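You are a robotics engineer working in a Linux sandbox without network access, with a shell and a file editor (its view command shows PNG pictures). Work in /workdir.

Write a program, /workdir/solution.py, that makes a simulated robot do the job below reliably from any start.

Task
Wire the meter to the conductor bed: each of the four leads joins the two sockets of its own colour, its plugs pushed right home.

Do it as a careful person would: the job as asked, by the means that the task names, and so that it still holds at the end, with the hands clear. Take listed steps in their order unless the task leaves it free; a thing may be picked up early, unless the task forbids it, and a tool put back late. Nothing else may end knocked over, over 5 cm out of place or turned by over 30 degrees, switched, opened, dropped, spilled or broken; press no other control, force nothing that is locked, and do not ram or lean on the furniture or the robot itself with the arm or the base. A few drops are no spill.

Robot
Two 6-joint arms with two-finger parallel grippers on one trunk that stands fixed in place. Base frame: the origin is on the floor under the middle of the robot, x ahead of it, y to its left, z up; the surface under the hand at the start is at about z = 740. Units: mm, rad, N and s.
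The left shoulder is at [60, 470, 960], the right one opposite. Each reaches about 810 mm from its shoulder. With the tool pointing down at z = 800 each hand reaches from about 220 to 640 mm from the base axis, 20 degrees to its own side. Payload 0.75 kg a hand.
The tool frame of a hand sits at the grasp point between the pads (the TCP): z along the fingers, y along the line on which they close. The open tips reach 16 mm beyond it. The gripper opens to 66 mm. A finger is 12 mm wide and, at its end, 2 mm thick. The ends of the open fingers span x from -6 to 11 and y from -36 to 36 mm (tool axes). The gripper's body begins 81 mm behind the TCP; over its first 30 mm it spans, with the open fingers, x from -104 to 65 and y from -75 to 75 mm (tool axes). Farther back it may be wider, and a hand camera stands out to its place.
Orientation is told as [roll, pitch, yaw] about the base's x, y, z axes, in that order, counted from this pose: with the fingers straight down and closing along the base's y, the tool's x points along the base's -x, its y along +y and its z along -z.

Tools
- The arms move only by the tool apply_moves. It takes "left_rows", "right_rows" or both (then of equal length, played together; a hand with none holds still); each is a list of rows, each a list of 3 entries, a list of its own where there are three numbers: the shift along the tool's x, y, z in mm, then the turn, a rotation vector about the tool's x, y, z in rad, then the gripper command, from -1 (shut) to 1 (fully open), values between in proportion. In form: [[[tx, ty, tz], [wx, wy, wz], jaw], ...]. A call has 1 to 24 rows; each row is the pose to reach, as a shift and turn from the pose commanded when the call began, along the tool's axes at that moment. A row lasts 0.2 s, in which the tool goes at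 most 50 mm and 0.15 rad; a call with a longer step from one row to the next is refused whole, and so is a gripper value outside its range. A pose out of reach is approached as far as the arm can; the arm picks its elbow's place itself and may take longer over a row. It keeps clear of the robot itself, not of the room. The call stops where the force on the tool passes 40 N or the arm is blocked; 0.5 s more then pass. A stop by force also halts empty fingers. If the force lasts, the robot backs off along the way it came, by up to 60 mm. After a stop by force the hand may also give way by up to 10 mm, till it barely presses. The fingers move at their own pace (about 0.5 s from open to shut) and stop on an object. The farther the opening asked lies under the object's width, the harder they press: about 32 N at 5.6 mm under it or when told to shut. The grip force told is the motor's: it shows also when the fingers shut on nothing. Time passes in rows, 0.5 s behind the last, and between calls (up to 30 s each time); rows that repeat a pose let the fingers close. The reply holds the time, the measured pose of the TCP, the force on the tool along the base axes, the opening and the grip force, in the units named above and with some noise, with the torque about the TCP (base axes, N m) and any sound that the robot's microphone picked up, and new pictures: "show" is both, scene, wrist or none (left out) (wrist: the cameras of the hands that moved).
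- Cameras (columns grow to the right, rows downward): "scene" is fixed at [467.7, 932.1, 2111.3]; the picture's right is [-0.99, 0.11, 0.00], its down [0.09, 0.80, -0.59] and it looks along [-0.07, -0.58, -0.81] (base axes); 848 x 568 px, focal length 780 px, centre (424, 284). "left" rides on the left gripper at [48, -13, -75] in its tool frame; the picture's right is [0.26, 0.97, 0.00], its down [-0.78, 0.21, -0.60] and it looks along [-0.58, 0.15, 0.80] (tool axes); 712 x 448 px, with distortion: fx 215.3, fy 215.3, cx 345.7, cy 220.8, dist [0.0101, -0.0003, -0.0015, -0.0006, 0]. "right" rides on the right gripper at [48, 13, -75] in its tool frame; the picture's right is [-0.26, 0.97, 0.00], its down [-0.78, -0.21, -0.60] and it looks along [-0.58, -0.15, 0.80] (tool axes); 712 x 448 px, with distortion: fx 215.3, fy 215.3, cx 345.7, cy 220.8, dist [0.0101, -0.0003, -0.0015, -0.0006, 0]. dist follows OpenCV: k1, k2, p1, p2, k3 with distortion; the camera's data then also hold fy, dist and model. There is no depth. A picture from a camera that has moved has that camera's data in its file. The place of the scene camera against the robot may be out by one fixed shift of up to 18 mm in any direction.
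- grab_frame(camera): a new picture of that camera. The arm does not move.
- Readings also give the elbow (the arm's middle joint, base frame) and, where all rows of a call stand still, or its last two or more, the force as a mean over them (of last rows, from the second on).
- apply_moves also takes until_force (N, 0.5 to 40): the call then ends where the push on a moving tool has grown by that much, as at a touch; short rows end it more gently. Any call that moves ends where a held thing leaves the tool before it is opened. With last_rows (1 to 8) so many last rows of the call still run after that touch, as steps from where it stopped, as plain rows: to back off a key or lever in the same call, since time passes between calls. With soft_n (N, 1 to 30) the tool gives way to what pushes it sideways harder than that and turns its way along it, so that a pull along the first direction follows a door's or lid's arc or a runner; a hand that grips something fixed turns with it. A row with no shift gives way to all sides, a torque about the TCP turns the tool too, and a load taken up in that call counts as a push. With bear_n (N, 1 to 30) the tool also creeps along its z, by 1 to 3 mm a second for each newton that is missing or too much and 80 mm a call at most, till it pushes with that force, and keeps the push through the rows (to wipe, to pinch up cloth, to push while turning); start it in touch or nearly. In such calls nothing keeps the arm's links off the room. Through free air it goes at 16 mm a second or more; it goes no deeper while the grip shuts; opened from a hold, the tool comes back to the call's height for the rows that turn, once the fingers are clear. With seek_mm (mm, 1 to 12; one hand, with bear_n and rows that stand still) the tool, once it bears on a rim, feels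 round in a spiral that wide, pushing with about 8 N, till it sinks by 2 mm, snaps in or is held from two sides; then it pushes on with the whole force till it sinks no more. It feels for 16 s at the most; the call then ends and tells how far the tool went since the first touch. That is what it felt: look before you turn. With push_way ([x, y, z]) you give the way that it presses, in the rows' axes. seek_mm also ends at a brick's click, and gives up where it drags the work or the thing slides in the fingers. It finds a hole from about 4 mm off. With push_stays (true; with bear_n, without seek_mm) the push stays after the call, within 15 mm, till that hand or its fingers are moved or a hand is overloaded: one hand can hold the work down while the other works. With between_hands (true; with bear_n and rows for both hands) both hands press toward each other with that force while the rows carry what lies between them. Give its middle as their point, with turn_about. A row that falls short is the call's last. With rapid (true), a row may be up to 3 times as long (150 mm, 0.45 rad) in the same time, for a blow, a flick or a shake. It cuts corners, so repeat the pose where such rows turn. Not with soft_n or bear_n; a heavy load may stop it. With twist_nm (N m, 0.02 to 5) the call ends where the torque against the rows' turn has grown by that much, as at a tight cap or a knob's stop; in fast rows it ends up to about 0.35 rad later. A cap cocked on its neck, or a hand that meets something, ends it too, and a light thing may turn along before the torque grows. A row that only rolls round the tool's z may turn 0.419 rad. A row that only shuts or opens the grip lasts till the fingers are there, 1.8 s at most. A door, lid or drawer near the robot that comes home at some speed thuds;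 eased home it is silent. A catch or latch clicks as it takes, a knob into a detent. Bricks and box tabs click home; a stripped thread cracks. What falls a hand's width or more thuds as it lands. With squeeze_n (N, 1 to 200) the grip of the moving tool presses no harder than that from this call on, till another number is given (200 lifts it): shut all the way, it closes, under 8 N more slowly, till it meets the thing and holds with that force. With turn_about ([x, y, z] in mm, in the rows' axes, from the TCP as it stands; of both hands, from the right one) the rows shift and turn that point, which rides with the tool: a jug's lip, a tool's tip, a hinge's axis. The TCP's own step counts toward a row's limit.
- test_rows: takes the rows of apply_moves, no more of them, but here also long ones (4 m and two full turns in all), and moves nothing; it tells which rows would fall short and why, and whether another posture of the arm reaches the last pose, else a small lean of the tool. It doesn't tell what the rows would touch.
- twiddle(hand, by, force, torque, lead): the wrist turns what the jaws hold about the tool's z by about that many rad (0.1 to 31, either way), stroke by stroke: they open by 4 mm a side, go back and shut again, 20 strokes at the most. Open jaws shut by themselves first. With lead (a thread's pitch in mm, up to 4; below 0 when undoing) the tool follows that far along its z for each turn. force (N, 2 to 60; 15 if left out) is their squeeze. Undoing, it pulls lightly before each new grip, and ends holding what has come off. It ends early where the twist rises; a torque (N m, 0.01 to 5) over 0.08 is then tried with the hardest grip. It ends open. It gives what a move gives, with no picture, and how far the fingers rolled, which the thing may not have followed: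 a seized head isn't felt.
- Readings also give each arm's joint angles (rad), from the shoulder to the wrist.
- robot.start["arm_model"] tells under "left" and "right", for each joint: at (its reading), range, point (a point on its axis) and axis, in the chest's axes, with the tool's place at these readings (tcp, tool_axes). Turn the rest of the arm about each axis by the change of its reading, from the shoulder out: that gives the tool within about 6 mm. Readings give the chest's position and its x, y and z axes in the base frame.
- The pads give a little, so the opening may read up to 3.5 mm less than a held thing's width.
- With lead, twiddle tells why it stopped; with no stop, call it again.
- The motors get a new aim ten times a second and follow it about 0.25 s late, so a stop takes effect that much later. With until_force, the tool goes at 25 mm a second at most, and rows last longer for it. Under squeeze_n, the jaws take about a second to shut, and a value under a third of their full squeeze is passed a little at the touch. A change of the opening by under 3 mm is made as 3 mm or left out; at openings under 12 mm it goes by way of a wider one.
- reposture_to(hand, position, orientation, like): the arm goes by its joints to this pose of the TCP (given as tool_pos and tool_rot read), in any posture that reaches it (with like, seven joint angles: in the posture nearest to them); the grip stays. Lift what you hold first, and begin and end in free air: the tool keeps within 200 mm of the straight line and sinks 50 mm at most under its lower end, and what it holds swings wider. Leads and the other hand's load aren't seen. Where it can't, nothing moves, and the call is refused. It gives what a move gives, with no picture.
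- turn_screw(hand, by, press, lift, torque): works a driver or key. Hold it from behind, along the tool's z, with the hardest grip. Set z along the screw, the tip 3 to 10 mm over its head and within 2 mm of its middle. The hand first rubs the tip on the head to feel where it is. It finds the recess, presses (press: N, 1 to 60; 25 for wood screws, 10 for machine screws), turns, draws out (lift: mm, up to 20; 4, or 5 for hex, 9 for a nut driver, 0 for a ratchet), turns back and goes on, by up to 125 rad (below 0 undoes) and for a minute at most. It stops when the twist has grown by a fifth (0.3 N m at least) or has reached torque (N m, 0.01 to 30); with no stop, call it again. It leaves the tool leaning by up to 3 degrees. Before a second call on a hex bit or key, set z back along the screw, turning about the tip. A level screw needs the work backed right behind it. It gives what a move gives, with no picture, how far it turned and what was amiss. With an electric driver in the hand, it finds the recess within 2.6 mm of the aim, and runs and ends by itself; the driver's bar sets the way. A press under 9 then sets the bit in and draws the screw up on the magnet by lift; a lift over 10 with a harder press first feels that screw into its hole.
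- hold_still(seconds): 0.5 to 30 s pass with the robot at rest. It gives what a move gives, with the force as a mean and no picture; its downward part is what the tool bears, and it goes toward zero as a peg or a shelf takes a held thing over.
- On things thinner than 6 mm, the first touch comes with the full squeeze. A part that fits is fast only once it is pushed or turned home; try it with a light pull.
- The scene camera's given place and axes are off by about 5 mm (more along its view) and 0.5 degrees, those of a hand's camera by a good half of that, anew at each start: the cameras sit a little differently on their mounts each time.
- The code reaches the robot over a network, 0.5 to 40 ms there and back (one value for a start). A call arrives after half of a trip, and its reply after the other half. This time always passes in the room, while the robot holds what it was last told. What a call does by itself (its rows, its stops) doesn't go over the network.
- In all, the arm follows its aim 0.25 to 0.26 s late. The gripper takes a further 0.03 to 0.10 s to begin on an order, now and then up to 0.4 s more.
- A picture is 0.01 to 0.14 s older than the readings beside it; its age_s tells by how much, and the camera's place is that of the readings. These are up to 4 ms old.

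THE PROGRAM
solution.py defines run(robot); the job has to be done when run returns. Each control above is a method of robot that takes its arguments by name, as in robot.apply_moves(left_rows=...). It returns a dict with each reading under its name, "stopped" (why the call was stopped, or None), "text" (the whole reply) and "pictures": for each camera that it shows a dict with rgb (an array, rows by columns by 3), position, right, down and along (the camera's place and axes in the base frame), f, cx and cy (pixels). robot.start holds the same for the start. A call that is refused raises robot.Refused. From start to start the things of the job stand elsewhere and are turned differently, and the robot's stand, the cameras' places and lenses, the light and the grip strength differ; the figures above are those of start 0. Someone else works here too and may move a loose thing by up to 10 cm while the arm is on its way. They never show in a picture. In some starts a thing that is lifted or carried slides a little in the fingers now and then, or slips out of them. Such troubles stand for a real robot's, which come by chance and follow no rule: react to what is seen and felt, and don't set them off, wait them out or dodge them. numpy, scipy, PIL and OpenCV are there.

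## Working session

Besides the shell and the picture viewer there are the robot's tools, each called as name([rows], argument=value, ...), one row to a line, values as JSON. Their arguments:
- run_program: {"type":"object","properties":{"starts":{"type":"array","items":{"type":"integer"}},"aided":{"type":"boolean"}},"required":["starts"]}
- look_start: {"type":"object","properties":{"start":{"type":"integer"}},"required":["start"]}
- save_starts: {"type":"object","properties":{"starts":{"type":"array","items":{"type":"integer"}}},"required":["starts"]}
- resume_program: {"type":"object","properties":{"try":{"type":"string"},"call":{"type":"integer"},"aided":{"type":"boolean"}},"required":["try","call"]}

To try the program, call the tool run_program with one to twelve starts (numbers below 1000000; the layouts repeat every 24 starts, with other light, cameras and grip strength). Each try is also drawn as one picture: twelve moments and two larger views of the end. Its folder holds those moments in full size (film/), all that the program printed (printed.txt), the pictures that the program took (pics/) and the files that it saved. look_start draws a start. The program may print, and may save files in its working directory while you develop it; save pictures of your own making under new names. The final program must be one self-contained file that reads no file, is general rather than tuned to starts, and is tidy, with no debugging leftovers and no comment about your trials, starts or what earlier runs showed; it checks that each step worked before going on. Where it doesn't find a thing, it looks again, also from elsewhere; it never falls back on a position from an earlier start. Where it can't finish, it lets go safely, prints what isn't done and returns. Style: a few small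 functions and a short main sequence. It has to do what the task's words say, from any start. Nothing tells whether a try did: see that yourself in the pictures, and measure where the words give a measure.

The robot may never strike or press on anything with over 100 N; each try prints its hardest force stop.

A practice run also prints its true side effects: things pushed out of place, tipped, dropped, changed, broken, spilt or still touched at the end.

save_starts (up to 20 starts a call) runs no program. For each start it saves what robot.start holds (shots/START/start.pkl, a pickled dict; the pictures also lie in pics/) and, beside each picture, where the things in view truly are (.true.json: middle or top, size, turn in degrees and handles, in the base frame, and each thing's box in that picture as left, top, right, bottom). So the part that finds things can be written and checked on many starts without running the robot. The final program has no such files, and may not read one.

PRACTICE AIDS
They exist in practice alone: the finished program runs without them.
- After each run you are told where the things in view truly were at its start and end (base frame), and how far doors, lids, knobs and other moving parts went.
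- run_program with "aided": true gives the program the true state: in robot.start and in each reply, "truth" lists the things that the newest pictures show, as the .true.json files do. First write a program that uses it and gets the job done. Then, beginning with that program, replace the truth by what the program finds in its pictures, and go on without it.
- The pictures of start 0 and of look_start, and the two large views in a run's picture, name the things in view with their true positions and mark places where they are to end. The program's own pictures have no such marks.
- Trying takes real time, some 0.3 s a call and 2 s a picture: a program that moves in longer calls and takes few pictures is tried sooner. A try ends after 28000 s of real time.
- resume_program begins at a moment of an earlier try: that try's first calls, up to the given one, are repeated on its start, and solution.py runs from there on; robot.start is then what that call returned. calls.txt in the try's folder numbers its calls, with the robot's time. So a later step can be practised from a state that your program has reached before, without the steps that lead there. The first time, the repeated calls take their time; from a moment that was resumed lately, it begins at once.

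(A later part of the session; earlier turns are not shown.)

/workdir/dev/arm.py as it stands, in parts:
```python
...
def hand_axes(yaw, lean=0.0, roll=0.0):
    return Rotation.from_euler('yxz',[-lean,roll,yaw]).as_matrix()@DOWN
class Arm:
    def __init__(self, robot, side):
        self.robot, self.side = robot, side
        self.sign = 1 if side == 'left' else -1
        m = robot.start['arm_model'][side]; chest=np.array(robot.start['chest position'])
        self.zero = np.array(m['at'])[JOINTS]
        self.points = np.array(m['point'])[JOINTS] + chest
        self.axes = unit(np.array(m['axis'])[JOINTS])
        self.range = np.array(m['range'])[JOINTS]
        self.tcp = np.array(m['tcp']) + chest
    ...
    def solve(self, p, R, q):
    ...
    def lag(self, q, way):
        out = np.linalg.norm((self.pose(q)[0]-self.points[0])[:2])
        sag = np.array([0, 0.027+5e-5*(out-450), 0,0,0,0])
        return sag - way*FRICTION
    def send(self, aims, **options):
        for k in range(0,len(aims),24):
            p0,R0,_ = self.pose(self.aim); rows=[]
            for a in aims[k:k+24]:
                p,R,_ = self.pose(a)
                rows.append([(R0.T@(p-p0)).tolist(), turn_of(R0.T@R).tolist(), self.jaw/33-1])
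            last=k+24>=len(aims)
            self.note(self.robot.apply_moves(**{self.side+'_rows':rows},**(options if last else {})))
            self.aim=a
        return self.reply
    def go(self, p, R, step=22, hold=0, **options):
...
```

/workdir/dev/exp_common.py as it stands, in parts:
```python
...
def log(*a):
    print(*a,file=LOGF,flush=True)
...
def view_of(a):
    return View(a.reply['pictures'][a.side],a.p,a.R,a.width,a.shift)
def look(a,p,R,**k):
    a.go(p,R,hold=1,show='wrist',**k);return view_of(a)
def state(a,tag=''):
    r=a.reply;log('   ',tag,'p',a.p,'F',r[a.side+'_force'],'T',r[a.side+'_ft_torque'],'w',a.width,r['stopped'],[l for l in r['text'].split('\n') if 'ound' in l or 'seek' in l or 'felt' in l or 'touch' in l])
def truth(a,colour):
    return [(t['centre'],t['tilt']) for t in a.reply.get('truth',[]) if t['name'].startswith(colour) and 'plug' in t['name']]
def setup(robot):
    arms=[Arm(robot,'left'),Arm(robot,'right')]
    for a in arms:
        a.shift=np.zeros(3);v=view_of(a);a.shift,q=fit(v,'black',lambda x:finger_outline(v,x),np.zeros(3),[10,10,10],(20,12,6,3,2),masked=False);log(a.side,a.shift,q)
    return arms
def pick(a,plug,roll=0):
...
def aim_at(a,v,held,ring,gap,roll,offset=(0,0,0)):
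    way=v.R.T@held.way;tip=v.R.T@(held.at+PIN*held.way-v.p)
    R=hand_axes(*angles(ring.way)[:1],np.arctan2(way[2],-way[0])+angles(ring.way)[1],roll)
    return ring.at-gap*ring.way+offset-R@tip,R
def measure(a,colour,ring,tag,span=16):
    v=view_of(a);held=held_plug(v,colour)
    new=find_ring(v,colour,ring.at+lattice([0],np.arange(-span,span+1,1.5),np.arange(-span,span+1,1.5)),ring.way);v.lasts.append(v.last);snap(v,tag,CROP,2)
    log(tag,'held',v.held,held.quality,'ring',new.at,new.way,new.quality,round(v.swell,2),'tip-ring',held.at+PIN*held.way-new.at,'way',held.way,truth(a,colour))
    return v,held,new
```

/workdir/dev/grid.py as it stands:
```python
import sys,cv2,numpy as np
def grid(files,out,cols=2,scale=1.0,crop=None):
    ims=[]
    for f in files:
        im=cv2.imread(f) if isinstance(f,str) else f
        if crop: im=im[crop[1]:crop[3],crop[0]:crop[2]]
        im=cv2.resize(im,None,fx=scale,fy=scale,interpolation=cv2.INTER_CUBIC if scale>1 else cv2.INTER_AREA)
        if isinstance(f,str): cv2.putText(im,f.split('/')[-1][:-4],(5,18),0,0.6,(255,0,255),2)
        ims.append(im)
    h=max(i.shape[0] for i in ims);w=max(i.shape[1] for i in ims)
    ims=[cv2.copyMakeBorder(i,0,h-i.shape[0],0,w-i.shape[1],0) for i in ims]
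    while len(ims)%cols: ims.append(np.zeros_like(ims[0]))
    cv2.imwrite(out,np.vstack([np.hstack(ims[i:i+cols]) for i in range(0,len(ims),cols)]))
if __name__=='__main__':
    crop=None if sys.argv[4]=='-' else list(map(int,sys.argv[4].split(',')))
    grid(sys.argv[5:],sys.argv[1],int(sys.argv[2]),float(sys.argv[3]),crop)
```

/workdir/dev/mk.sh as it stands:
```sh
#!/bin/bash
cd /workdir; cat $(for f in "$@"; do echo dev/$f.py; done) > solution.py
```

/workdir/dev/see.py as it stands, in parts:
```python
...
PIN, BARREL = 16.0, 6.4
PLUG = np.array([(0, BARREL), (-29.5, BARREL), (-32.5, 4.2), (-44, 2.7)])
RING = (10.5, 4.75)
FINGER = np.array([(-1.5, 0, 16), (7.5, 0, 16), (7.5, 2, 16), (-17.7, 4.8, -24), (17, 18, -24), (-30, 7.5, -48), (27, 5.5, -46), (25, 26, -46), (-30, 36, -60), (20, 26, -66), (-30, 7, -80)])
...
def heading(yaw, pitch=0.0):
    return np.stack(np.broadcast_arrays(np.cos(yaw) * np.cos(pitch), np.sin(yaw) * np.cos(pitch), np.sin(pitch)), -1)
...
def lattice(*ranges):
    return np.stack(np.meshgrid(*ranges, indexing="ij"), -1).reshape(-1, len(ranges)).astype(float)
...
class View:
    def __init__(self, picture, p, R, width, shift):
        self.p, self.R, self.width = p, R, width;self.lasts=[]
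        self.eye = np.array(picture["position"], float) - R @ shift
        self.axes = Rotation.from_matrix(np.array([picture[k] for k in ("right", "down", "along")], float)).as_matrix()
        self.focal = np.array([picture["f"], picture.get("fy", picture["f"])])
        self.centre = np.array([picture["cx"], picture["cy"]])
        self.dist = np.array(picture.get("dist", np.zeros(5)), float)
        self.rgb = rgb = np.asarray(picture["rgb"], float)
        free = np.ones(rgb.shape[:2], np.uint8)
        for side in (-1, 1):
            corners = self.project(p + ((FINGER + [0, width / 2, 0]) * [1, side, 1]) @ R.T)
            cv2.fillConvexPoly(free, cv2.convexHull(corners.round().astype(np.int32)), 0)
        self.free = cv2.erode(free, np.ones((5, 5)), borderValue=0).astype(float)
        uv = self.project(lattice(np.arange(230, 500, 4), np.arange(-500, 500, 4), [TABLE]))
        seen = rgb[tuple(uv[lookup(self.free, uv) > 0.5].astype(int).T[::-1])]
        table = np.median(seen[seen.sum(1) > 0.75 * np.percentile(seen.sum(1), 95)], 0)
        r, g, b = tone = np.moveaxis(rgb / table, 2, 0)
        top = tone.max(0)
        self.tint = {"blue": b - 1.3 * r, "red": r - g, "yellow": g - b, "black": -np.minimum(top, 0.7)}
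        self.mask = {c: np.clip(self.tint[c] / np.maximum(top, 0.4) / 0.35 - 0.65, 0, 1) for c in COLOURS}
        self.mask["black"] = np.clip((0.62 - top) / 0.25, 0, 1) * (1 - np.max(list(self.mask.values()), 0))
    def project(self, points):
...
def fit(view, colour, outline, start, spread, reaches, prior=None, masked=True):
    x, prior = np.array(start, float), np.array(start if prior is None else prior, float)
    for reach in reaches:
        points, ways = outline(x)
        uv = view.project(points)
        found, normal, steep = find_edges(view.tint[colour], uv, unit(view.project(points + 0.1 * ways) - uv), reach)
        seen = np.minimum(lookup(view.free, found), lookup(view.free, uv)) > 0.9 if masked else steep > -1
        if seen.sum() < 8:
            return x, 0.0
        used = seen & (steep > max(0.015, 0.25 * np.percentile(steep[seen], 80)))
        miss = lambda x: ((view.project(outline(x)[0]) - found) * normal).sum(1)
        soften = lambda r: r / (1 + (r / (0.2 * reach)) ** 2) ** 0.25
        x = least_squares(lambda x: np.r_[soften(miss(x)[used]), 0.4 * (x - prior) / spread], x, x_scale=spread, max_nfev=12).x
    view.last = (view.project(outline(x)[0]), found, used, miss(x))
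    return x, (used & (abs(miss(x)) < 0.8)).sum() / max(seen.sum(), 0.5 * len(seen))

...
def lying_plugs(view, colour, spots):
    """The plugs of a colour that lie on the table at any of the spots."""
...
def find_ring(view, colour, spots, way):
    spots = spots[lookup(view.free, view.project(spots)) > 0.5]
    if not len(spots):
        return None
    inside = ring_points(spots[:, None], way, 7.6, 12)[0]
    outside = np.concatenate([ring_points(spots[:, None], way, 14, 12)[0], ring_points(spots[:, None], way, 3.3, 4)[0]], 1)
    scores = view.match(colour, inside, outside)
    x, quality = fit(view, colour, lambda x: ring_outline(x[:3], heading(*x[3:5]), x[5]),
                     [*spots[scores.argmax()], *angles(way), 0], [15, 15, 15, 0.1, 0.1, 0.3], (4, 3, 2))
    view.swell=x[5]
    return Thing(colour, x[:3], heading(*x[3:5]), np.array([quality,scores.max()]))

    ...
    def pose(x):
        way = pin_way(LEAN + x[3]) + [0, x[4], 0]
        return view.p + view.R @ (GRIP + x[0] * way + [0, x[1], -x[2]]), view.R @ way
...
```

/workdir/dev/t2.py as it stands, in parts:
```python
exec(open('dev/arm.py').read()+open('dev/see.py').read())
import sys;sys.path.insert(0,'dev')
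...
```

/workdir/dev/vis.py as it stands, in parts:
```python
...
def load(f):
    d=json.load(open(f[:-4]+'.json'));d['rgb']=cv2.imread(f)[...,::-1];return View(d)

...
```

View /workdir/view/a.png

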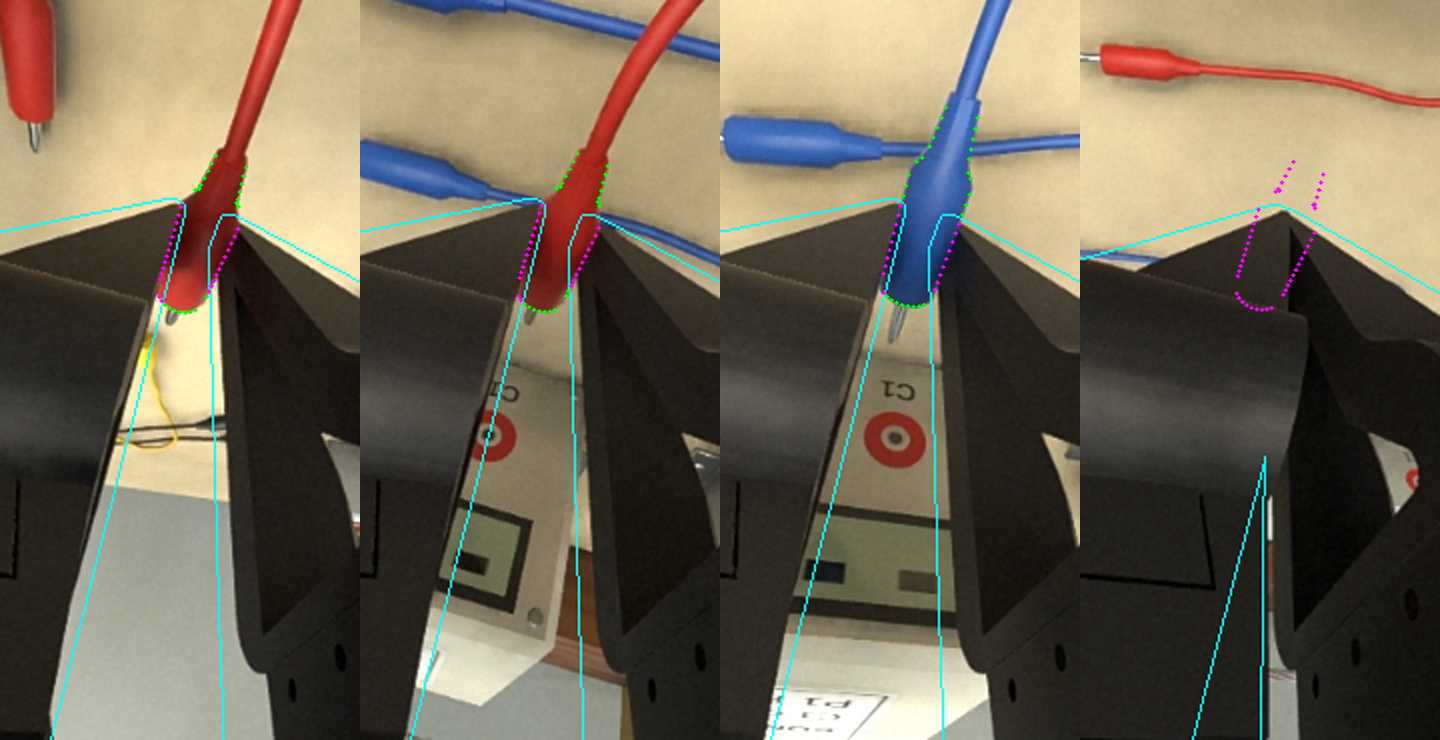

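```bash
cd /workdir && python3 - <<'E'
s=open('dev/exp_common.py').read()
s=s.replace("a.R,a.width,a.shift)","a.R,a.width+(1.4 if a.jaw==0 and a.width>3 else 0),a.shift)")
s=s.replace("ring.way);v.lasts","ring.way) or ring._replace(quality=[0,0]);v.lasts")
open('dev/exp_common.py','w').write(s)
s=open('dev/see.py').read()
s=s.replace("width;self.lasts=[]","width;self.lasts=[];self.swell=0")
s=s.replace("""        if seen.sum() < 8:
            return x, 0.0""","""        if seen.sum() < 8:
            view.last=(uv,found,seen,0)
            return x, 0.0""")
open('dev/see.py','w').write(s)
E
dev/mk.sh arm see exp_common e1
```

```text
(no output)
```

run_program(starts=[0], aided=true)

```text
start 0: the program ran to its end; ended at 42 s after 22 calls; force stops 1, the hardest at 40 N; side effects: none; picture: runs/010_start0/film.png
truly, at the start (base frame, mm): blue meter lead middle [406.0, 169.0, 743.0]; blue banana plug middle [389.0, 11.0, 746.0], turned 97.0 degrees; blue banana plug middle [443.0, 14.0, 746.0], turned 143.0 degrees; red meter lead middle [227.0, 230.0, 743.0]; red banana plug middle [222.0, 70.0, 746.0], turned 69.0 degrees; red banana plug middle [276.0, 78.0, 746.0], turned 88.0 degrees; black meter lead middle [337.0, -324.0, 744.0]; black banana plug middle [412.0, -182.0, 746.0], turned 54.0 degrees; black banana plug middle [453.0, -215.0, 746.0], turned -171.0 degrees; yellow meter lead middle [335.0, -230.0, 744.0]; yellow banana plug middle [249.0, -94.0, 746.0], turned -153.0 degrees; yellow banana plug middle [300.0, -77.0, 746.0], turned -158.0 degrees
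truly, at the end (base frame, mm): blue meter lead middle [407.0, 169.0, 743.0]; blue banana plug middle [389.0, 11.0, 746.0], turned 138.0 degrees; blue banana plug middle [443.0, 14.0, 746.0], turned 143.0 degrees; red meter lead middle [325.0, 189.0, 744.0]; red banana plug middle [220.0, 68.0, 746.0], turned -173.0 degrees; red banana plug middle [488.0, 50.0, 747.0], turned -36.0 degrees; black meter lead middle [337.0, -324.0, 744.0]; black banana plug middle [412.0, -182.0, 746.0], turned 54.0 degrees; black banana plug middle [453.0, -215.0, 746.0], turned -171.0 degrees; yellow meter lead middle [335.0, -230.0, 744.0]; yellow banana plug middle [249.0, -94.0, 746.0], turned -153.0 degrees; yellow banana plug middle [300.0, -77.0, 746.0], turned -158.0 degrees
```

```bash
cd /workdir && d=$(ls -d runs/*|tail -1); cat $d/log.txt; python3 dev/grid.py view/a.png 6 0.85 0,100,320,460 $(ls $d/v*.png | tail -n +4 | head -13)
```

```text
left [-0.12  0.22  0.03] 0.9375
right [-0.63 -0.39  4.41] 0.75
ring red [514.86  81.2  793.21] [ 1.    0.02 -0.01] [1. 1.]
[Thing(colour='red', at=array([225.49,  59.31, 744.16]), way=array([ 0.16, -0.99, -0.02]), quality=array([1., 1.])), Thing(colour='red', at=array([279.83,  67.99, 742.66]), way=array([ 0.17, -0.99, -0.01]), quality=array([1.  , 0.99]))]
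hover 45 red [278.05  69.12 745.48] [ 0.16 -0.99 -0.01] [1.   0.99]
hover 14 red [278.49  70.41 746.2 ] [ 0.16 -0.99 -0.  ] [0.96 1.  ]
    down [ 1.32 -3.11  1.42] p [276.3  88.6 758.9] F [-3.7, 5.9, 8.7] T [0.19, 0.24, -0.2] w 28.1 None []
    shut p [276.   87.5 758.6] F [-2.3, 3.8, 4.9] T [0.18, 0.13, -0.13] w 11.4 None []
held [13.68  1.14 -1.17  0.02  0.  ] [1.   0.81]
gap60 held [12.98  0.18 -1.05 -0.   -0.01] [0.88 0.83] ring [513.29  77.8  786.32] [ 1.    0.03 -0.02] [1.  0.6] -0.02 tip-ring [-57.73  -0.6    0.64] way [ 1.    0.01 -0.  ] [([222.0, 69.0, 746.0], 90), ([432.0, 76.0, 787.0], 90)]
gap30 held [14.01  0.39 -1.53 -0.02 -0.02] [0.93 0.83] ring [515.62  77.56 786.32] [ 1.   -0.   -0.03] [1.   0.66] -0.01 tip-ring [-32.07  -0.55   1.24] way [ 1.   -0.    0.01] [([222.0, 69.0, 746.0], 90), ([459.0, 76.0, 788.0], 89)]
gap12 held [13.63  0.02 -0.72  0.   -0.01] [0.92 0.79] ring [515.45  76.65 787.82] [1.   0.02 0.  ] [0.93 0.57] -0.0 tip-ring [-12.24   1.22  -0.53] way [ 1.   -0.02 -0.05] [([222.0, 69.0, 746.0], 90), ([479.0, 77.0, 789.0], 87)]
gap4 held [13.66  0.21 -0.73  0.   -0.01] [0.88 0.76] ring [517.72  76.37 786.26] [1.   0.05 0.  ] [0.81 0.57] 0.08 tip-ring [-5.43 -1.29  3.93] way [1.   0.02 0.01] [([221.0, 69.0, 746.0], 90), ([488.0, 73.0, 790.0], 91)]
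    -2 p [485.6  78.8 796.1] F [-8.6, 8.5, 2.2] T [-0.25, -0.12, -0.05] w 11.4 None []
push-2 held [15.55 -1.73  8.81 -0.49 -0.11] [0.58 0.7 ] ring [518.03  76.45 786.15] [ 1.    0.02 -0.06] [0.82 0.49] 0.01 tip-ring [-4.27  0.59 22.6 ] way [0.88 0.01 0.49] [([221.0, 69.0, 746.0], 90), ([495.0, 76.0, 785.0], 90)]
    -8 p [491.2  78.8 797.6] F [-10.3, 8.6, 2.6] T [-0.19, -0.22, -0.08] w 11.4 None []
push-8 held [15.55 -0.88  5.51 -0.35 -0.08] [0.77 0.82] ring [523.8   75.98 784.19] [0.97 0.16 0.17] [0.61 0.33] 1.03 tip-ring [-1.44  1.85 18.93] way [0.94 0.03 0.36] [([221.0, 69.0, 746.0], 90), ([501.0, 76.0, 786.0], 91)]
    -14 p [493.5  77.3 793.9] F [-10.6, 10.2, 1.4] T [-0.1, -0.14, -0.13] w 11.4 None []
push-14 held [13.57  0.14 -0.78  0.01 -0.01] [0.92 0.73] ring [525.95  77.22 782.01] [0.99 0.16 0.02] [0.79 0.47] 0.35 tip-ring [ 1.07 -0.47 -0.27] way [ 1.    0.04 -0.01] [([221.0, 69.0, 746.0], 90), ([504.0, 74.0, 782.0], 90)]
    -20 p [496.5  77.  793.7] F [-14.1, 11.6, 3.0] T [-0.14, -0.23, -0.07] w 11.4 None []
push-20 held [15.28 -0.57  7.76 -0.39 -0.05] [0.76 0.78] ring [533.91  78.11 777.47] [0.97 0.22 0.04] [0.61 0.48] 0.66 tip-ring [-7.73 -0.47 24.1 ] way [0.93 0.06 0.38] [([221.0, 69.0, 746.0], 90), ([506.0, 74.0, 782.0], 90)]
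    -26 p [501.9  77.  793.8] F [-17.7, 14.1, 5.8] T [-0.09, -0.25, 0.0] w 11.4 None []
push-26 held [15.29 -0.68  5.08 -0.34 -0.07] [0.81 0.82] ring [544.9   78.7  772.77] [0.94 0.18 0.29] [0.5  0.35] 1.23 tip-ring [-11.74  -2.29  25.13] way [0.94 0.03 0.33] [([221.0, 69.0, 746.0], 90), ([511.0, 74.0, 782.0], 90)]
    -32 p [502.7  76.5 793.5] F [-23.9, 18.1, 8.4] T [-0.05, -0.25, 0.03] w 11.4 None []
push-32 held [15.38 -0.61  5.24 -0.35 -0.05] [0.8  0.82] ring [524.74  76.44 783.16] [0.99 0.14 0.03] [0.55 0.34] 0.24 tip-ring [ 9.15  0.06 14.61] way [0.94 0.05 0.34] [([221.0, 69.0, 746.0], 90), ([512.0, 74.0, 782.0], 90)]
    -40 p [503.2  76.  792.5] F [3.2, -3.8, 4.0] T [0.13, 0.04, 0.01] w 11.4 stopped in row 4 (left hand): the force on the tool passed its limit at 40 N (the readings are from after the stop); the commanded pose is now the measured one []
push-40 held [14.61 -0.92  6.64 -0.41 -0.05] [0.77 0.82] ring [525.71  75.83 782.89] [ 0.99 -0.03  0.16] [0.53 0.35] 0.5 tip-ring [ 6.88  0.37 16.18] way [0.93 0.06 0.38] [([221.0, 69.0, 746.0], 90), ([512.0, 74.0, 781.0], 92)]
    relax p [487.3  75.8 787.3] F [5.2, -4.7, -3.8] T [-0.28, -0.11, -0.03] w 11.4 None []
relax held [13.46 -0.1   0.1  -0.05 -0.01] [0.96 0.72] ring [517.21  75.93 786.02] [ 1.    0.02 -0.01] [0.94 0.57] 0.03 tip-ring [ 2.82 -0.12 -9.26] way [1.   0.05 0.02] [([221.0, 69.0, 746.0], 90), ([497.0, 73.0, 776.0], 93)]
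    open p [487.4  76.  787.5] F [5.0, -5.0, -3.6] T [-0.27, -0.08, -0.01] w 24.4 None []
open held [29.45 -1.49  3.14 -0.52  0.01] [0.19 0.25] ring [516.81  76.   786.31] [ 1.    0.03 -0.01] [1.   0.94] 0.01 tip-ring [12.64  3.36 14.37] way [0.87 0.13 0.47] [([220.0, 68.0, 746.0], 90), ([488.0, 50.0, 747.0], 88)]
[([220.0, 68.0, 746.0], 90), ([488.0, 50.0, 747.0], 88)]
```

View /workdir/view/a.png

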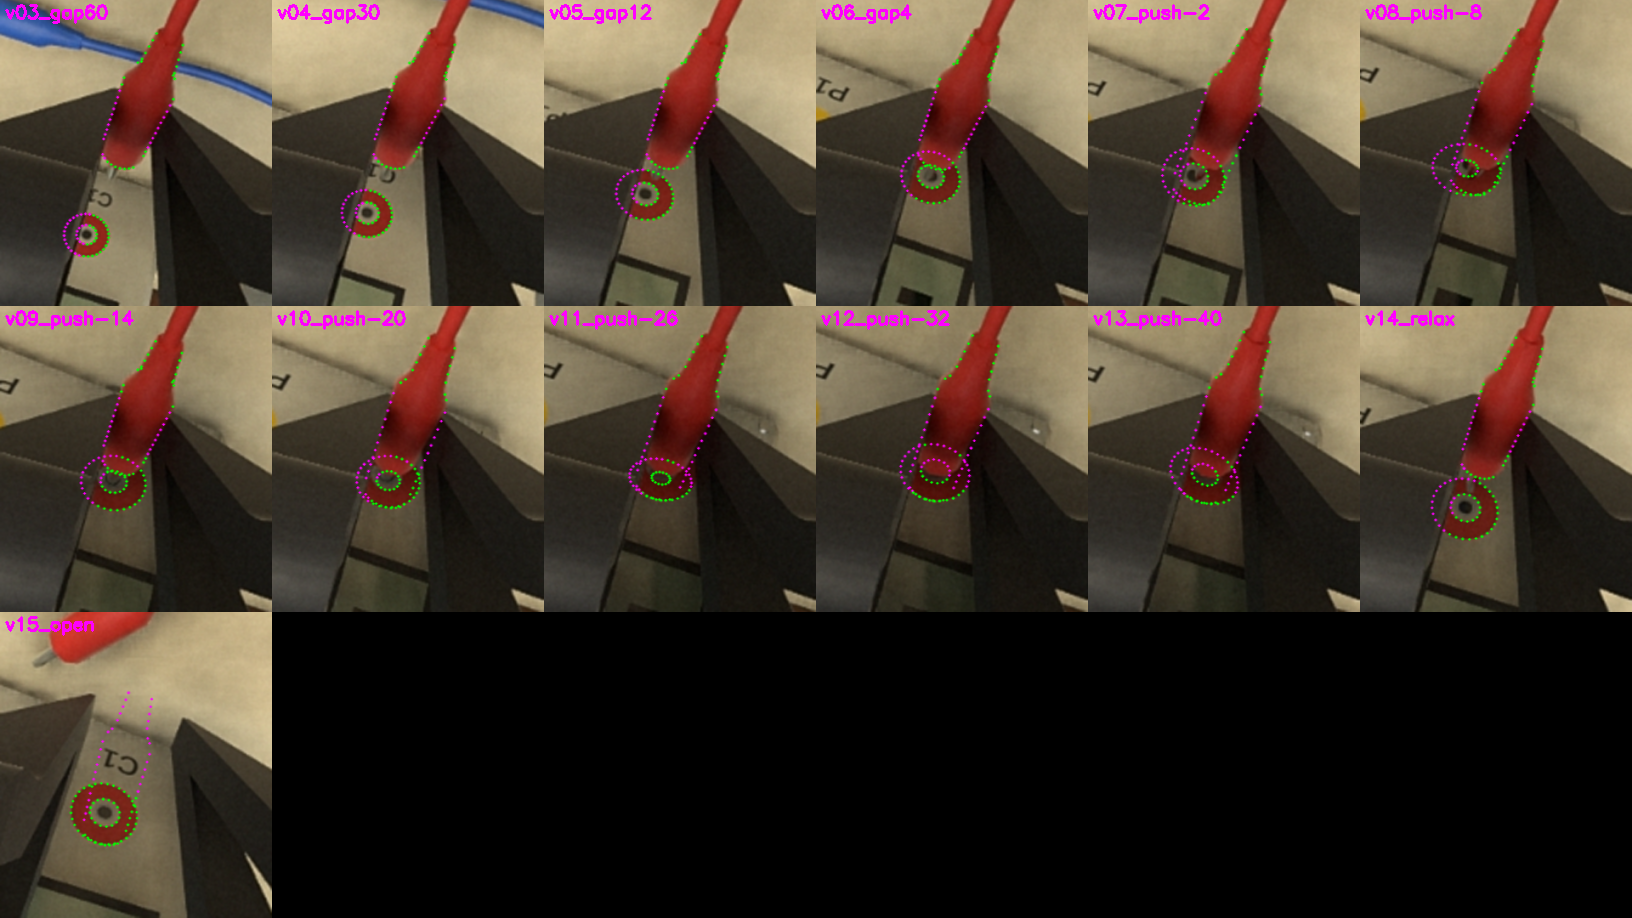

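```bash
cd /workdir
python3 - <<'E'
s=open('dev/see.py').read()
s=s.replace("RING = (10.5, 4.75)","RING = (11.0, 5.0)").replace("way, 7.6, 12","way, 8, 12").replace("way, 14, 12","way, 14.5, 12").replace("way, 3.3, 4","way, 3.5, 4")
s=s.replace("np.maximum(top, 0.4)","np.maximum(top, 0.3)")
s=s.replace('''np.clip((0.62 - top) / 0.25, 0, 1)''','''np.clip((0.68 - top / cv2.morphologyEx(top + 0.01, cv2.MORPH_CLOSE, np.ones((55, 55)))) / 0.25, 0, 1)''')
open('dev/see.py','w').write(s)
s=open('dev/arm.py').read()
s=s.replace("""            self.aim=a
""","""            self.aim=self.q.copy() if self.reply['stopped'] else a
            HIST.append((self.side,self.aim.copy(),self.q.copy(),self.pose(self.q)[2],self.reply[self.side+'_force'],self.reply[self.side+'_ft_torque']))
""").replace("class Arm:","HIST=[]\nclass Arm:")
s+='''    def settle(self, **options):
        return self.send([self.q-self.lag(self.q,np.zeros(6))]*2, **options)
'''
open('dev/arm.py','w').write(s)
E
cat > dev/e2.py <<'E'
def tp(a): return [t for t in truth(a,'red') if t[0][0]>420]
def run(robot):
    arms=setup(robot);a,b=arms
    b.jaw=0;b.go([320,-340,960],hand_axes(0));a.jaw=0
    v=look(a,[400,170,900],hand_axes(0,np.radians(40)))
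    ring=find_ring(v,'red',lattice([490,520,550],np.arange(0,150,2),np.arange(765,806,2)),heading(0));log('ring',*ring)
    v=look(a,[280,150,900],hand_axes(0))
    plugs=[p for p in lying_plugs(v,'red',lattice(np.arange(195,540,2),np.arange(-450,450,2),[746.5])) if p.quality[0]>.7];log(plugs)
    plug=max(plugs,key=lambda p:p.at[0]);plug=plug._replace(at=v.eye+(plug.at-v.eye)*(746.5-v.eye[2])/(plug.at[2]-v.eye[2]))
    held=pick(a,plug);v=view_of(a);roll=np.radians(-10)
    ring=ring._replace(at=ring.at*[1,1,0]+[0,0,783])
    for gap in(60,30):
        look(a,*aim_at(a,v,held,ring,gap,roll),step=22 if gap>50 else 6)
        v,held,new=measure(a,'red',ring,f'gap{gap}')
        if new.quality[0]>.6: ring=new
    R=a.R.copy()
    for off in[(0,0),(0,3),(0,-3),(3,0),(-3,0),(0,5),(0,-5),(5,0),(-5,0),(0,8),(0,-8),(8,0)]:
        log('== off',off);off=np.array([0,*off])
        def goal(gap): return ring.at+off-gap*ring.way-R@v.R.T@(held.at+PIN*held.way-v.p)
        a.go(goal(24),R,step=6);look(a,goal(12),R,step=4)
        v,held,new=measure(a,'red',ring,'gap12')
        if new.quality[0]>.6: ring=new._replace(way=ring.way)
        for gap in(1,-4,-8,-12):
            if gap==1: a.go(goal(gap),R,step=3,hold=2,show='wrist');log('   goal-p',goal(gap)-a.p)
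            else: push(a,ring.way*(last-gap))
            last=gap;state(a,f'{gap} {tp(a)}')
        a.settle();a.go(goal(24),R,step=4)
    log(a.reply['text'])
    pickle.dump(HIST,open('hist.pkl','wb'))
def push(a,d):
    p,R,_=a.pose(a.aim);n=int(np.ceil(np.linalg.norm(d)/3))
    aims=[a.solve(p+d*k/n,R,a.aim)[0] for k in range(1,n+1)]
    a.send(aims+aims[-1:]*2,show='wrist')
E
dev/mk.sh arm see exp_common e2
```

```text
(no output)
```

run_program(starts=[0], aided=true)

```text
start 0: the program ran to its end; ended at 161 s after 106 calls; force stops 0; side effects: ohm red lead b is still touched; picture: runs/011_start0/film.png
truly, at the start (base frame, mm): blue meter lead middle [406.0, 169.0, 743.0]; blue banana plug middle [389.0, 11.0, 746.0], turned 97.0 degrees; blue banana plug middle [443.0, 14.0, 746.0], turned 143.0 degrees; red meter lead middle [227.0, 230.0, 743.0]; red banana plug middle [222.0, 70.0, 746.0], turned 69.0 degrees; red banana plug middle [276.0, 78.0, 746.0], turned 88.0 degrees; black meter lead middle [337.0, -324.0, 744.0]; black banana plug middle [412.0, -182.0, 746.0], turned 54.0 degrees; black banana plug middle [453.0, -215.0, 746.0], turned -171.0 degrees; yellow meter lead middle [335.0, -230.0, 744.0]; yellow banana plug middle [249.0, -94.0, 746.0], turned -153.0 degrees; yellow banana plug middle [300.0, -77.0, 746.0], turned -158.0 degrees
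truly, at the end (base frame, mm): blue meter lead middle [407.0, 169.0, 743.0]; blue banana plug middle [389.0, 11.0, 746.0], turned 166.0 degrees; blue banana plug middle [441.0, 14.0, 746.0], turned 166.0 degrees; red meter lead middle [330.0, 186.0, 749.0]; red banana plug middle [216.0, 66.0, 746.0], turned 168.0 degrees; red banana plug middle [475.0, 84.0, 780.0], turned 115.0 degrees; black meter lead middle [337.0, -324.0, 744.0]; black banana plug middle [412.0, -182.0, 746.0], turned 54.0 degrees; black banana plug middle [453.0, -215.0, 746.0], turned -171.0 degrees; yellow meter lead middle [335.0, -230.0, 744.0]; yellow banana plug middle [249.0, -94.0, 746.0], turned -153.0 degrees; yellow banana plug middle [300.0, -77.0, 746.0], turned -158.0 degrees
```

```bash
cd /workdir && d=$(ls -d runs/*|tail -1); sed -e 's/ T \[[^]]*\]//; s/ w 11.4 None \[\]//; s/(\[2[12].\.0, [67].\.0, 746.0\], 90), //; s/\.0,/,/g' $d/log.txt | tail -n +10
```

```text
gap60 held [14.09  0.2  -0.2  -0.03 -0.01] [0.92 0.83] ring [522.01  77.73 782.76] [ 1.    0.01 -0.03] [1.   0.76] 0.03 tip-ring [-55.73  -3.8    2.18] way [ 1.  0. -0.] [([442, 73, 785.0], 90)]
gap30 held [14.92  0.45 -0.12 -0.02 -0.  ] [0.96 0.82] ring [521.39  77.44 783.73] [ 1.    0.02 -0.02] [1.   0.61] -0.0 tip-ring [-29.53   1.25   0.17] way [ 1.   -0.   -0.04] [([468, 77, 785.0], 88)]
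== off (0, 0)
gap12 held [14.25  0.31 -0.29 -0.01 -0.  ] [0.96 0.74] ring [521.6   76.78 783.66] [ 1.    0.03 -0.  ] [0.91 0.62] 0.03 tip-ring [-13.48  -0.21   0.86] way [ 1.   -0.   -0.05] [([484, 75, 786.0], 88)]
   goal-p [-0.24  0.09  0.43]
    1 [([497, 75, 785.0], 88)] p [487.6  78.4 796.2] F [-9.2, 8.1, 1.9]
    -4 [([501, 76, 786.0], 88)] p [491.7  79.1 797. ] F [-9.2, 9.1, 3.2]
    -8 [([503, 75, 783.0], 88)] p [494.   78.3 794.4] F [-10.4, 9.5, 1.5]
    -12 [([506, 75, 783.0], 88)] p [496.4  78.3 794.2] F [-14.8, 12.3, 3.4]
== off (0, 3)
gap12 held [15.87 -0.67  2.55 -0.18 -0.05] [0.72 0.71] ring [522.41  76.63 783.44] [ 1.    0.03 -0.03] [0.86 0.54] 0.06 tip-ring [-12.55  -2.23  11.28] way [ 0.99 -0.02  0.13] [([486, 74, 788.0], 89)]
   goal-p [ 0.46  0.37 -1.39]
    1 [([497, 76, 781.0], 89)] p [487.2  79.2 792.5] F [-7.5, 7.6, 2.3]
    -4 [([501, 77, 780.0], 88)] p [491.6  79.5 791.2] F [-8, 7.9, 1.5]
    -8 [([501, 75, 779.0], 88)] p [491.8  78.  790. ] F [-13.5, 10.6, 3.4]
    -12 [([501, 72, 777.0], 88)] p [491.9  75.1 788.3] F [-16.5, 11.4, 3.7]
== off (0, -3)
gap12 held [14.46  0.4  -0.43 -0.04 -0.01] [0.93 0.79] ring [522.06  77.   783.09] [ 1.    0.02 -0.02] [1.   0.69] 0.06 tip-ring [-13.24  -0.89  -8.78] way [ 1.   -0.01 -0.02] [([485, 75, 775.0], 88)]
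   goal-p [ 0.54  0.13 -1.09]
    1 [([497, 76, 782.0], 89)] p [487.   78.7 793.5] F [-10.2, 7.8, 2.1]
    -4 [([502, 75, 783.0], 89)] p [492.6  77.9 793.9] F [-10.3, 9.3, 1.6]
    -8 [([504, 75, 783.0], 88)] p [495.   78.3 793.9] F [-10.6, 9.5, 3.1]
    -12 [([505, 75, 783.0], 88)] p [495.4  77.8 793.5] F [-16.2, 12.6, 7.3]
== off (3, 0)
gap12 held [14.61  0.45 -0.22 -0.02 -0.  ] [0.96 0.7 ] ring [523.14  76.9  783.14] [ 1.    0.06 -0.  ] [0.85 0.46] 0.05 tip-ring [-11.79   2.34   2.22] way [ 1.    0.   -0.03] [([487, 78, 787.0], 89)]
   goal-p [-0.44  0.72 -2.62]
    1 [([498, 78, 787.0], 89)] p [489.   80.7 798.5] F [-9.9, 8.8, 1.2]
    -4 [([501, 77, 786.0], 88)] p [491.7  79.9 797.5] F [-11.7, 10.3, 3.8]
    -8 [([502, 75, 784.0], 88)] p [492.4  77.9 795.6] F [-12.6, 9.8, 0.8]
    -12 [([505, 76, 783.0], 88)] p [496.2  78.4 794.1] F [-13.7, 11.1, 2.3]
== off (-3, 0)
gap12 held [14.53  0.2  -0.15 -0.03 -0.01] [0.92 0.71] ring [521.75  76.48 783.59] [ 1.    0.02 -0.02] [0.9  0.74] 0.03 tip-ring [-11.04  -4.99   1.23] way [ 1.   -0.01 -0.03] [([487, 71, 786.0], 89)]
   goal-p [-0.04 -0.01 -1.72]
    1 [([497, 73, 786.0], 88)] p [487.3  75.4 797.8] F [-8.5, 9.1, 1.9]
    -4 [([501, 72, 785.0], 89)] p [491.6  75.2 796.7] F [-9.5, 8.9, 2.0]
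    -8 [([501, 70, 784.0], 88)] p [492.   73.2 795.1] F [-13.4, 10.4, 2.5]
    -12 [([501, 68, 782.0], 88)] p [492.   70.9 793.7] F [-14.5, 11.9, 2.6]
== off (0, 5)
gap12 held [14.35 -0.02  0.03 -0.03 -0.01] [0.83 0.69] ring [520.17  76.5  784.8 ] [ 1.   -0.03 -0.05] [0.79 0.59] -0.05 tip-ring [-10.69   0.55   6.23] way [ 1.   -0.01 -0.03] [([486, 76, 792.0], 89)]
   goal-p [-0.19 -0.68 -0.75]
    1 [([496, 77, 792.0], 89)] p [486.1  79.3 802.7] F [-9.5, 8.4, 1.6]
    -4 [([500, 76, 791.0], 89)] p [490.6  79.3 802.1] F [-8.9, 7.9, 2.0]
    -8 [([501, 75, 791.0], 88)] p [491.8  77.8 801.7] F [-12.5, 10.7, 2.0]
    -12 [([501, 72, 788.0], 88)] p [491.9  74.9 799.3] F [-13.6, 10.2, 2.7]
== off (0, -5)
gap12 held [14.6   0.27 -0.09 -0.04 -0.01] [0.92 0.83] ring [521.75  76.93 783.66] [ 1.    0.01 -0.02] [1.   0.68] 0.02 tip-ring [-12.77  -0.6   -3.33] way [ 1.   -0.   -0.01] [([485, 75, 781.0], 89)]
   goal-p [-1.1   0.42 -0.75]
    1 [([498, 75, 780.0], 89)] p [488.3  78.3 791.4] F [-7, 7, 3.4]
    -4 [([501, 75, 781.0], 88)] p [491.8  77.4 791.7] F [-12.6, 10.6, 5.0]
    -8 [([501, 74, 780.0], 89)] p [492.1  76.7 791.1] F [-17.2, 13.8, 7.2]
    -12 [([501, 71, 777.0], 92)] p [491.9  73.9 787.5] F [-14.5, 10.1, 5.2]
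== off (5, 0)
gap12 held [14.42  0.23  0.71 -0.07  0.02] [0.96 0.81] ring [523.37  76.9  783.11] [ 1.    0.05 -0.02] [0.83 0.4 ] 0.06 tip-ring [-15.47   4.62   3.7 ] way [1.   0.03 0.  ] [([484, 80, 787.0], 93)]
   goal-p [-0.74  0.06 -2.11]
    1 [([499, 80, 785.0], 95)] p [490.   82.6 795.8] F [-9.3, 8.1, 2.3]
    -4 [([501, 77, 784.0], 95)] p [491.7  80.4 794.1] F [-12.4, 9.6, 3.1]
    -8 [([502, 76, 782.0], 94)] p [492.3  78.3 792.4] F [-7.5, 4.1, 2.1]
    -12 [([503, 75, 781.0], 94)] p [494.1  78.  791.3] F [-13.2, 9.6, -0.2]
== off (-5, 0)
gap12 held [13.94  0.01  0.77 -0.08  0.  ] [0.96 0.73] ring [521.74  76.53 783.47] [ 1.    0.06 -0.01] [0.9  0.71] 0.06 tip-ring [-11.19  -6.07   2.  ] way [1.   0.01 0.03] [([487, 69, 785.0], 95)]
   goal-p [-0.57  0.28  0.96]
    1 [([498, 70, 782.0], 95)] p [488.7  72.6 792.4] F [-9.6, 8.7, 2.1]
    -4 [([501, 69, 782.0], 95)] p [491.9  72.2 792.5] F [-10, 8.6, 2.4]
    -8 [([501, 67, 780.0], 94)] p [492.   70.2 790.9] F [-14.8, 11.7, 3.1]
    -12 [([501, 65, 778.0], 94)] p [492.1  67.9 788.8] F [-16.2, 12.8, 4.4]
== off (0, 8)
gap12 held [14.97 -1.61 10.44 -0.52 -0.07] [0.77 0.79] ring [524.18  76.73 782.44] [ 1.    0.04 -0.03] [0.78 0.58] 0.07 tip-ring [-20.47  -0.76  34.29] way [0.89 0.01 0.45] [([486, 75, 794.0], 95)]
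   goal-p [3.72 3.88 1.04]
    1 [([501, 71, 767.0], 95)] p [492.1  74.2 776.8] F [-10.9, 8, 5.1]
    -4 [([501, 68, 764.0], 95)] p [492.3  70.8 774.5] F [-17, 11.8, 4.6]
    -8 [([501, 66, 763.0], 94)] p [492.2  68.8 773.7] F [-18.2, 11.9, 4.5]
    -12 [([501, 64, 762.0], 94)] p [492.4  67.2 772.5] F [-20.2, 13.7, 4.6]
== off (0, -8)
gap12 held [14.23  0.25  0.83 -0.09  0.  ] [0.96 0.84] ring [522.08  77.17 782.73] [ 1.    0.02 -0.03] [1.   0.69] 0.02 tip-ring [ -4.74  -1.47 -29.43] way [1.   0.01 0.03] [([494, 74, 752.0], 95)]
   goal-p [-0.48 -0.41  1.41]
    1 [([498, 76, 772.0], 95)] p [488.7  78.6 782.9] F [1.5, -0.9, -7.0]
    -4 [([501, 75, 776.0], 95)] p [491.9  77.7 786.7] F [-5.6, 3.4, -4.3]
    -8 [([501, 73, 780.0], 95)] p [492.2  75.8 790.1] F [-12.8, 9.7, -0.5]
    -12 [([502, 73, 780.0], 94)] p [492.4  75.7 790.7] F [-20.5, 15.6, 2.0]
== off (8, 0)
gap12 held [14.46  0.19  1.19 -0.08  0.01] [1.   0.74] ring [501.63  87.91 788.76] [ 1.    0.06 -0.05] [0.24 0.17] 0.59 tip-ring [ 8.3  -2.22 -3.94] way [1.   0.02 0.03] [([486, 84, 784.0], 95)]
   goal-p [-0.21 -0.66 -0.43]
    1 [([498, 84, 782.0], 95)] p [488.3  86.8 792.7] F [-9.8, 9.1, 3.1]
    -4 [([501, 84, 782.0], 95)] p [491.9  86.3 792.5] F [-11.1, 9.4, 2.3]
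    -8 [([501, 82, 781.0], 95)] p [491.8  84.5 791.4] F [-12.8, 10.7, 3.2]
    -12 [([501, 80, 780.0], 94)] p [492.1  82.8 790.1] F [-16.4, 12.6, 4.4]
time: 160.8
left_tool_pos: [465.9, 86.5, 790.6]
left_tool_rot: [-0.183, -0.314, 0.073]
left_force: [10.9, -10.6, -5.7]
left_ft_torque: [0.18, 0.21, 0.09]
left_width: 11.4
left_grasp_force: 31.9
left_joint angles: [0.798, 0.721, 0, 1.445, -0.194, 0.641, 0.977]
left_elbow: [230, 295.9, 1146.1]
right_tool_pos: [316.4, -341.6, 961.2]
right_tool_rot: [0.009, -0.019, 0.002]
right_force: [0.5, 0.1, 0.3]
right_ft_torque: [-0.05, 0.01, -0.01]
right_width: 0.0
right_grasp_force: 25.2
right_joint angles: [0.464, -0.192, 0, 2.119, -0.002, 1.194, 0.463]
right_elbow: [60.9, -469, 1266.0]
left joints allow a turn about the tool's z of: [4.014, -2.094]
chest position: [0.2, 0.1, 960.1]
chest axes: [[1, 0, 0.0], [0, 1, 0.0], [0, 0, 1.0]]
```

```bash
cd /workdir && cat > dev/t6.py <<'E'
import pickle,numpy as np,sys
np.set_printoptions(precision=3,suppress=True,linewidth=200)
H=[h for h in pickle.load(open(sys.argv[1],'rb')) if h[0]=='left'][9:]
E=np.array([h[1]-h[2] for h in H]);T=np.array([np.vstack([h[3][:3]/1000,h[3][3:]]).T@np.r_[h[4],h[5]] for h in H])
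for j in range(6):
    c=np.polyfit(E[:,j],T[:,j],1);print(j,c,'zero at',-c[1]/c[0],'res',np.std(np.polyval(c,E[:,j])-T[:,j]),'range',E[:,j].min(),E[:,j].max(),np.corrcoef(E[:,j],T[:,j])[0,1])
print(H[5][3])
for h,e,t in list(zip(H,E,T))[:26]: print(e*1000,t,h[4])
E
python3 dev/t6.py runs/011_start0/hist.pkl
```

```text
0 [-65.158   0.005] zero at 7.992467343213761e-05 res 0.38739482143644594 range -0.028407577758942426 0.00865235004722864 -0.7499565533159326
1 [-25.079   0.114] zero at 0.004536967915737426 res 0.8786062950321017 range -0.05457298760425788 -0.010092632883192287 -0.36268982964126245
2 [-308.345    0.322] zero at 0.0010443994952434041 res 1.4617849736068336 range -0.026624801507069362 0.015797352096481365 -0.8742214499956665
3 [-12.728   0.12 ] zero at 0.00940792070390591 res 0.17437510055872013 range -0.010835609362972037 0.008682982489241986 -0.25127279264693586
4 [55.442  1.116] zero at -0.020121855674278082 res 1.9105441028046726 range -0.0148590830865436 0.013795584933935845 0.1615533624599258
5 [ 1.245 -0.008] zero at 0.006217788864756994 res 0.06000720488716358 range -0.020746249838738073 0.01624177239352398 0.12264952701974725
[[-391.8   -119.61  -239.322  -98.538 -120.286    0.047]
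 [-436.2    114.961  230.02   -88.782  145.979    0.025]
 [  -0.    -585.991 -329.118  -17.331  -64.104    0.011]
 [   0.       0.693    0.693   -0.632    0.737   -0.308]
 [   0.       0.721    0.721    0.607    0.664    0.158]
 [  -1.       0.       0.       0.482    0.129    0.938]]
[  0.495 -16.521  -7.975   0.221   3.783  -1.391] [-0.276  0.42   3.35  -0.015  1.967 -0.079] [-8.5, 9.1, 2.5]
[ -3.292 -16.237  -7.59    1.885   1.566  -4.271] [-0.087  0.317  3.272  0.024  1.936 -0.068] [-9.1, 9.0, 2.6]
[ -1.25  -19.869  -6.808   0.508   5.017  -1.599] [ 0.262  0.65   3.253  0.077  1.882 -0.104] [-9.2, 8.1, 1.9]
[ -1.807 -14.799 -11.535   0.718   2.483  -2.433] [-0.239 -0.028  3.004 -0.047  1.934 -0.081] [-9.2, 9.1, 3.2]
[ -4.383 -18.94  -11.599  -1.404   2.686  -1.545] [ 0.004  1.245  3.998  0.144  2.315 -0.025] [-10.4, 9.5, 1.5]
[ -6.353 -18.431 -11.161  -2.401  -4.724  -3.409] [0.423 0.942 5.003 0.224 3.119 0.   ] [-14.8, 12.3, 3.4]
[ -0.132 -33.98    0.451   0.949  -1.083  -0.8  ] [ 0.325  0.232 -0.962  0.077 -0.915  0.016] [2.7, -3.1, -2.0]
[  3.715 -49.481   7.134  -1.576 -10.789  -0.492] [-0.665  1.207 -3.062 -0.192 -2.126  0.048] [11.6, -9.7, -6.1]
[  1.946 -49.793  -4.178   5.531  -3.069  -8.818] [-0.342  3.832  1.684  0.01   0.154 -0.016] [1.9, -1.0, -7.3]
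[ -3.982 -19.743  -7.318   6.259   6.449  -7.182] [-0.059  0.392  2.993  0.043  1.744 -0.067] [-8.2, 8.1, 2.1]
[ -3.3   -14.941 -10.035   4.295   4.475  -2.886] [-0.213  0.346  2.77  -0.016  1.723 -0.091] [-7.5, 7.6, 2.3]
[ -1.815 -17.435 -11.973  -1.049   7.748  -1.162] [-0.193  0.778  3.068 -0.018  1.751 -0.079] [-8.0, 7.9, 1.5]
[ -8.219 -16.733 -15.738  -1.803   4.386  -3.078] [ 0.798  0.617  4.346  0.255  2.625 -0.065] [-13.5, 10.6, 3.4]
[-16.373 -20.074 -13.164  -3.152  -2.099  -6.123] [ 1.636  0.991  5.192  0.517  3.158 -0.027] [-16.5, 11.4, 3.7]
[ -0.016 -34.414   1.631  -3.439  -1.408   2.312] [-0.015  0.333  0.372  0.136  0.19   0.097] [-0.6, 0.4, -0.3]
[  5.501 -51.723   6.298 -10.836  -5.422  16.242] [ 0.249  1.103 -3.159  0.031 -2.174  0.064] [10.5, -10.9, -6.1]
[  5.745 -17.155   4.944  -6.984   5.234   8.924] [ 0.182 -2.249 -1.444 -0.158 -0.224 -0.076] [0.6, -1.0, 4.1]
[ -5.251 -14.881  -9.528   2.447   4.015  -6.407] [-0.916  0.164  3.067  0.02   1.863  0.021] [-7.7, 9.6, 3.0]
[ -3.47  -15.002 -11.115   6.16    5.107  -7.401] [ 0.733  0.666  3.398  0.225  1.955 -0.058] [-10.2, 7.8, 2.1]
[ -2.731 -20.013  -0.785   1.971  -2.19   -5.292] [ 0.118  1.109  3.864  0.073  2.207 -0.091] [-10.3, 9.3, 1.6]
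[ -3.902 -15.523  -8.927   1.225   0.932  -4.474] [ 0.062  0.26   3.443  0.077  2.156 -0.032] [-10.6, 9.5, 3.1]
[ -8.958 -11.649 -15.967   1.273  -2.387 -14.348] [ 0.842 -1.147  4.127  0.232  3.049  0.   ] [-16.2, 12.6, 7.3]
[ -0.389 -33.816   0.421   1.588  -0.858  -4.321] [ 0.227 -1.96  -3.186 -0.032 -1.566  0.094] [6.3, -6.5, 1.1]
[  3.754 -48.313   2.277  -1.52   -2.739  -0.593] [ 0.349  0.827 -3.312  0.033 -2.232  0.072] [10.3, -11.0, -5.6]
[ -4.24  -51.744   7.326   1.404   3.693  -6.315] [ 0.073  1.868 -2.058 -0.207 -1.979 -0.105] [8.4, -8.0, -7.3]
[ -2.053 -15.29   -6.091   5.739   5.773  -6.608] [-0.143  0.806  3.408  0.008  1.901 -0.089] [-8.6, 8.6, 1.6]
```

```bash
cd /workdir && python3 - <<'E'
s=open('dev/e2.py').read()
i=s.index("    for off in[");j=s.index("    log(a.reply['text'])")
s=s[:i]+'''    for off in[(0,0),(0,3),(0,-3),(3,0),(-3,0),(0,5),(0,-5),(4,0),(-4,0),(3,3),(-3,-3),(-3,3)]:
        log('== off',off);off=np.array([0,*off])
        def goal(gap): return ring.at+off*(gap<8)-gap*ring.way-R@v.R.T@(held.at+PIN*held.way-v.p)
        a.go(goal(28),R,step=6);look(a,goal(14),R,step=4)
        v,held,new=measure(a,'red',ring,'gap12')
        if new.quality[0]>.6: ring=new._replace(way=ring.way)
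        a.go(goal(0),R,step=3,hold=2,show='wrist');state(a,f'pre {tp(a)}')
        t=a.reply['time'];Rc=a.pose(a.aim)[1]
        a.send([a.aim]*3,bear_n=20,seek_mm=5,push_way=(Rc.T@ring.way).tolist(),show='wrist');state(a,f'seek {a.reply["time"]-t:.1f} {tp(a)}');log([l for l in a.reply['text'].split('\\n') if not l.startswith(('left','right','chest','time','truth'))])
        a.send([a.aim]*3,show='wrist');state(a,f'still {tp(a)}')
        a.aim=a.q-a.lag(a.q,np.zeros(6))
        a.go(goal(24),R,step=4);log('back',a.p-goal(24))
'''+s[j:].replace("    log(a.reply['text'])\n","")
open('dev/e3.py','w').write(s)
E
dev/mk.sh arm see exp_common e3
```

```text
(no output)
```

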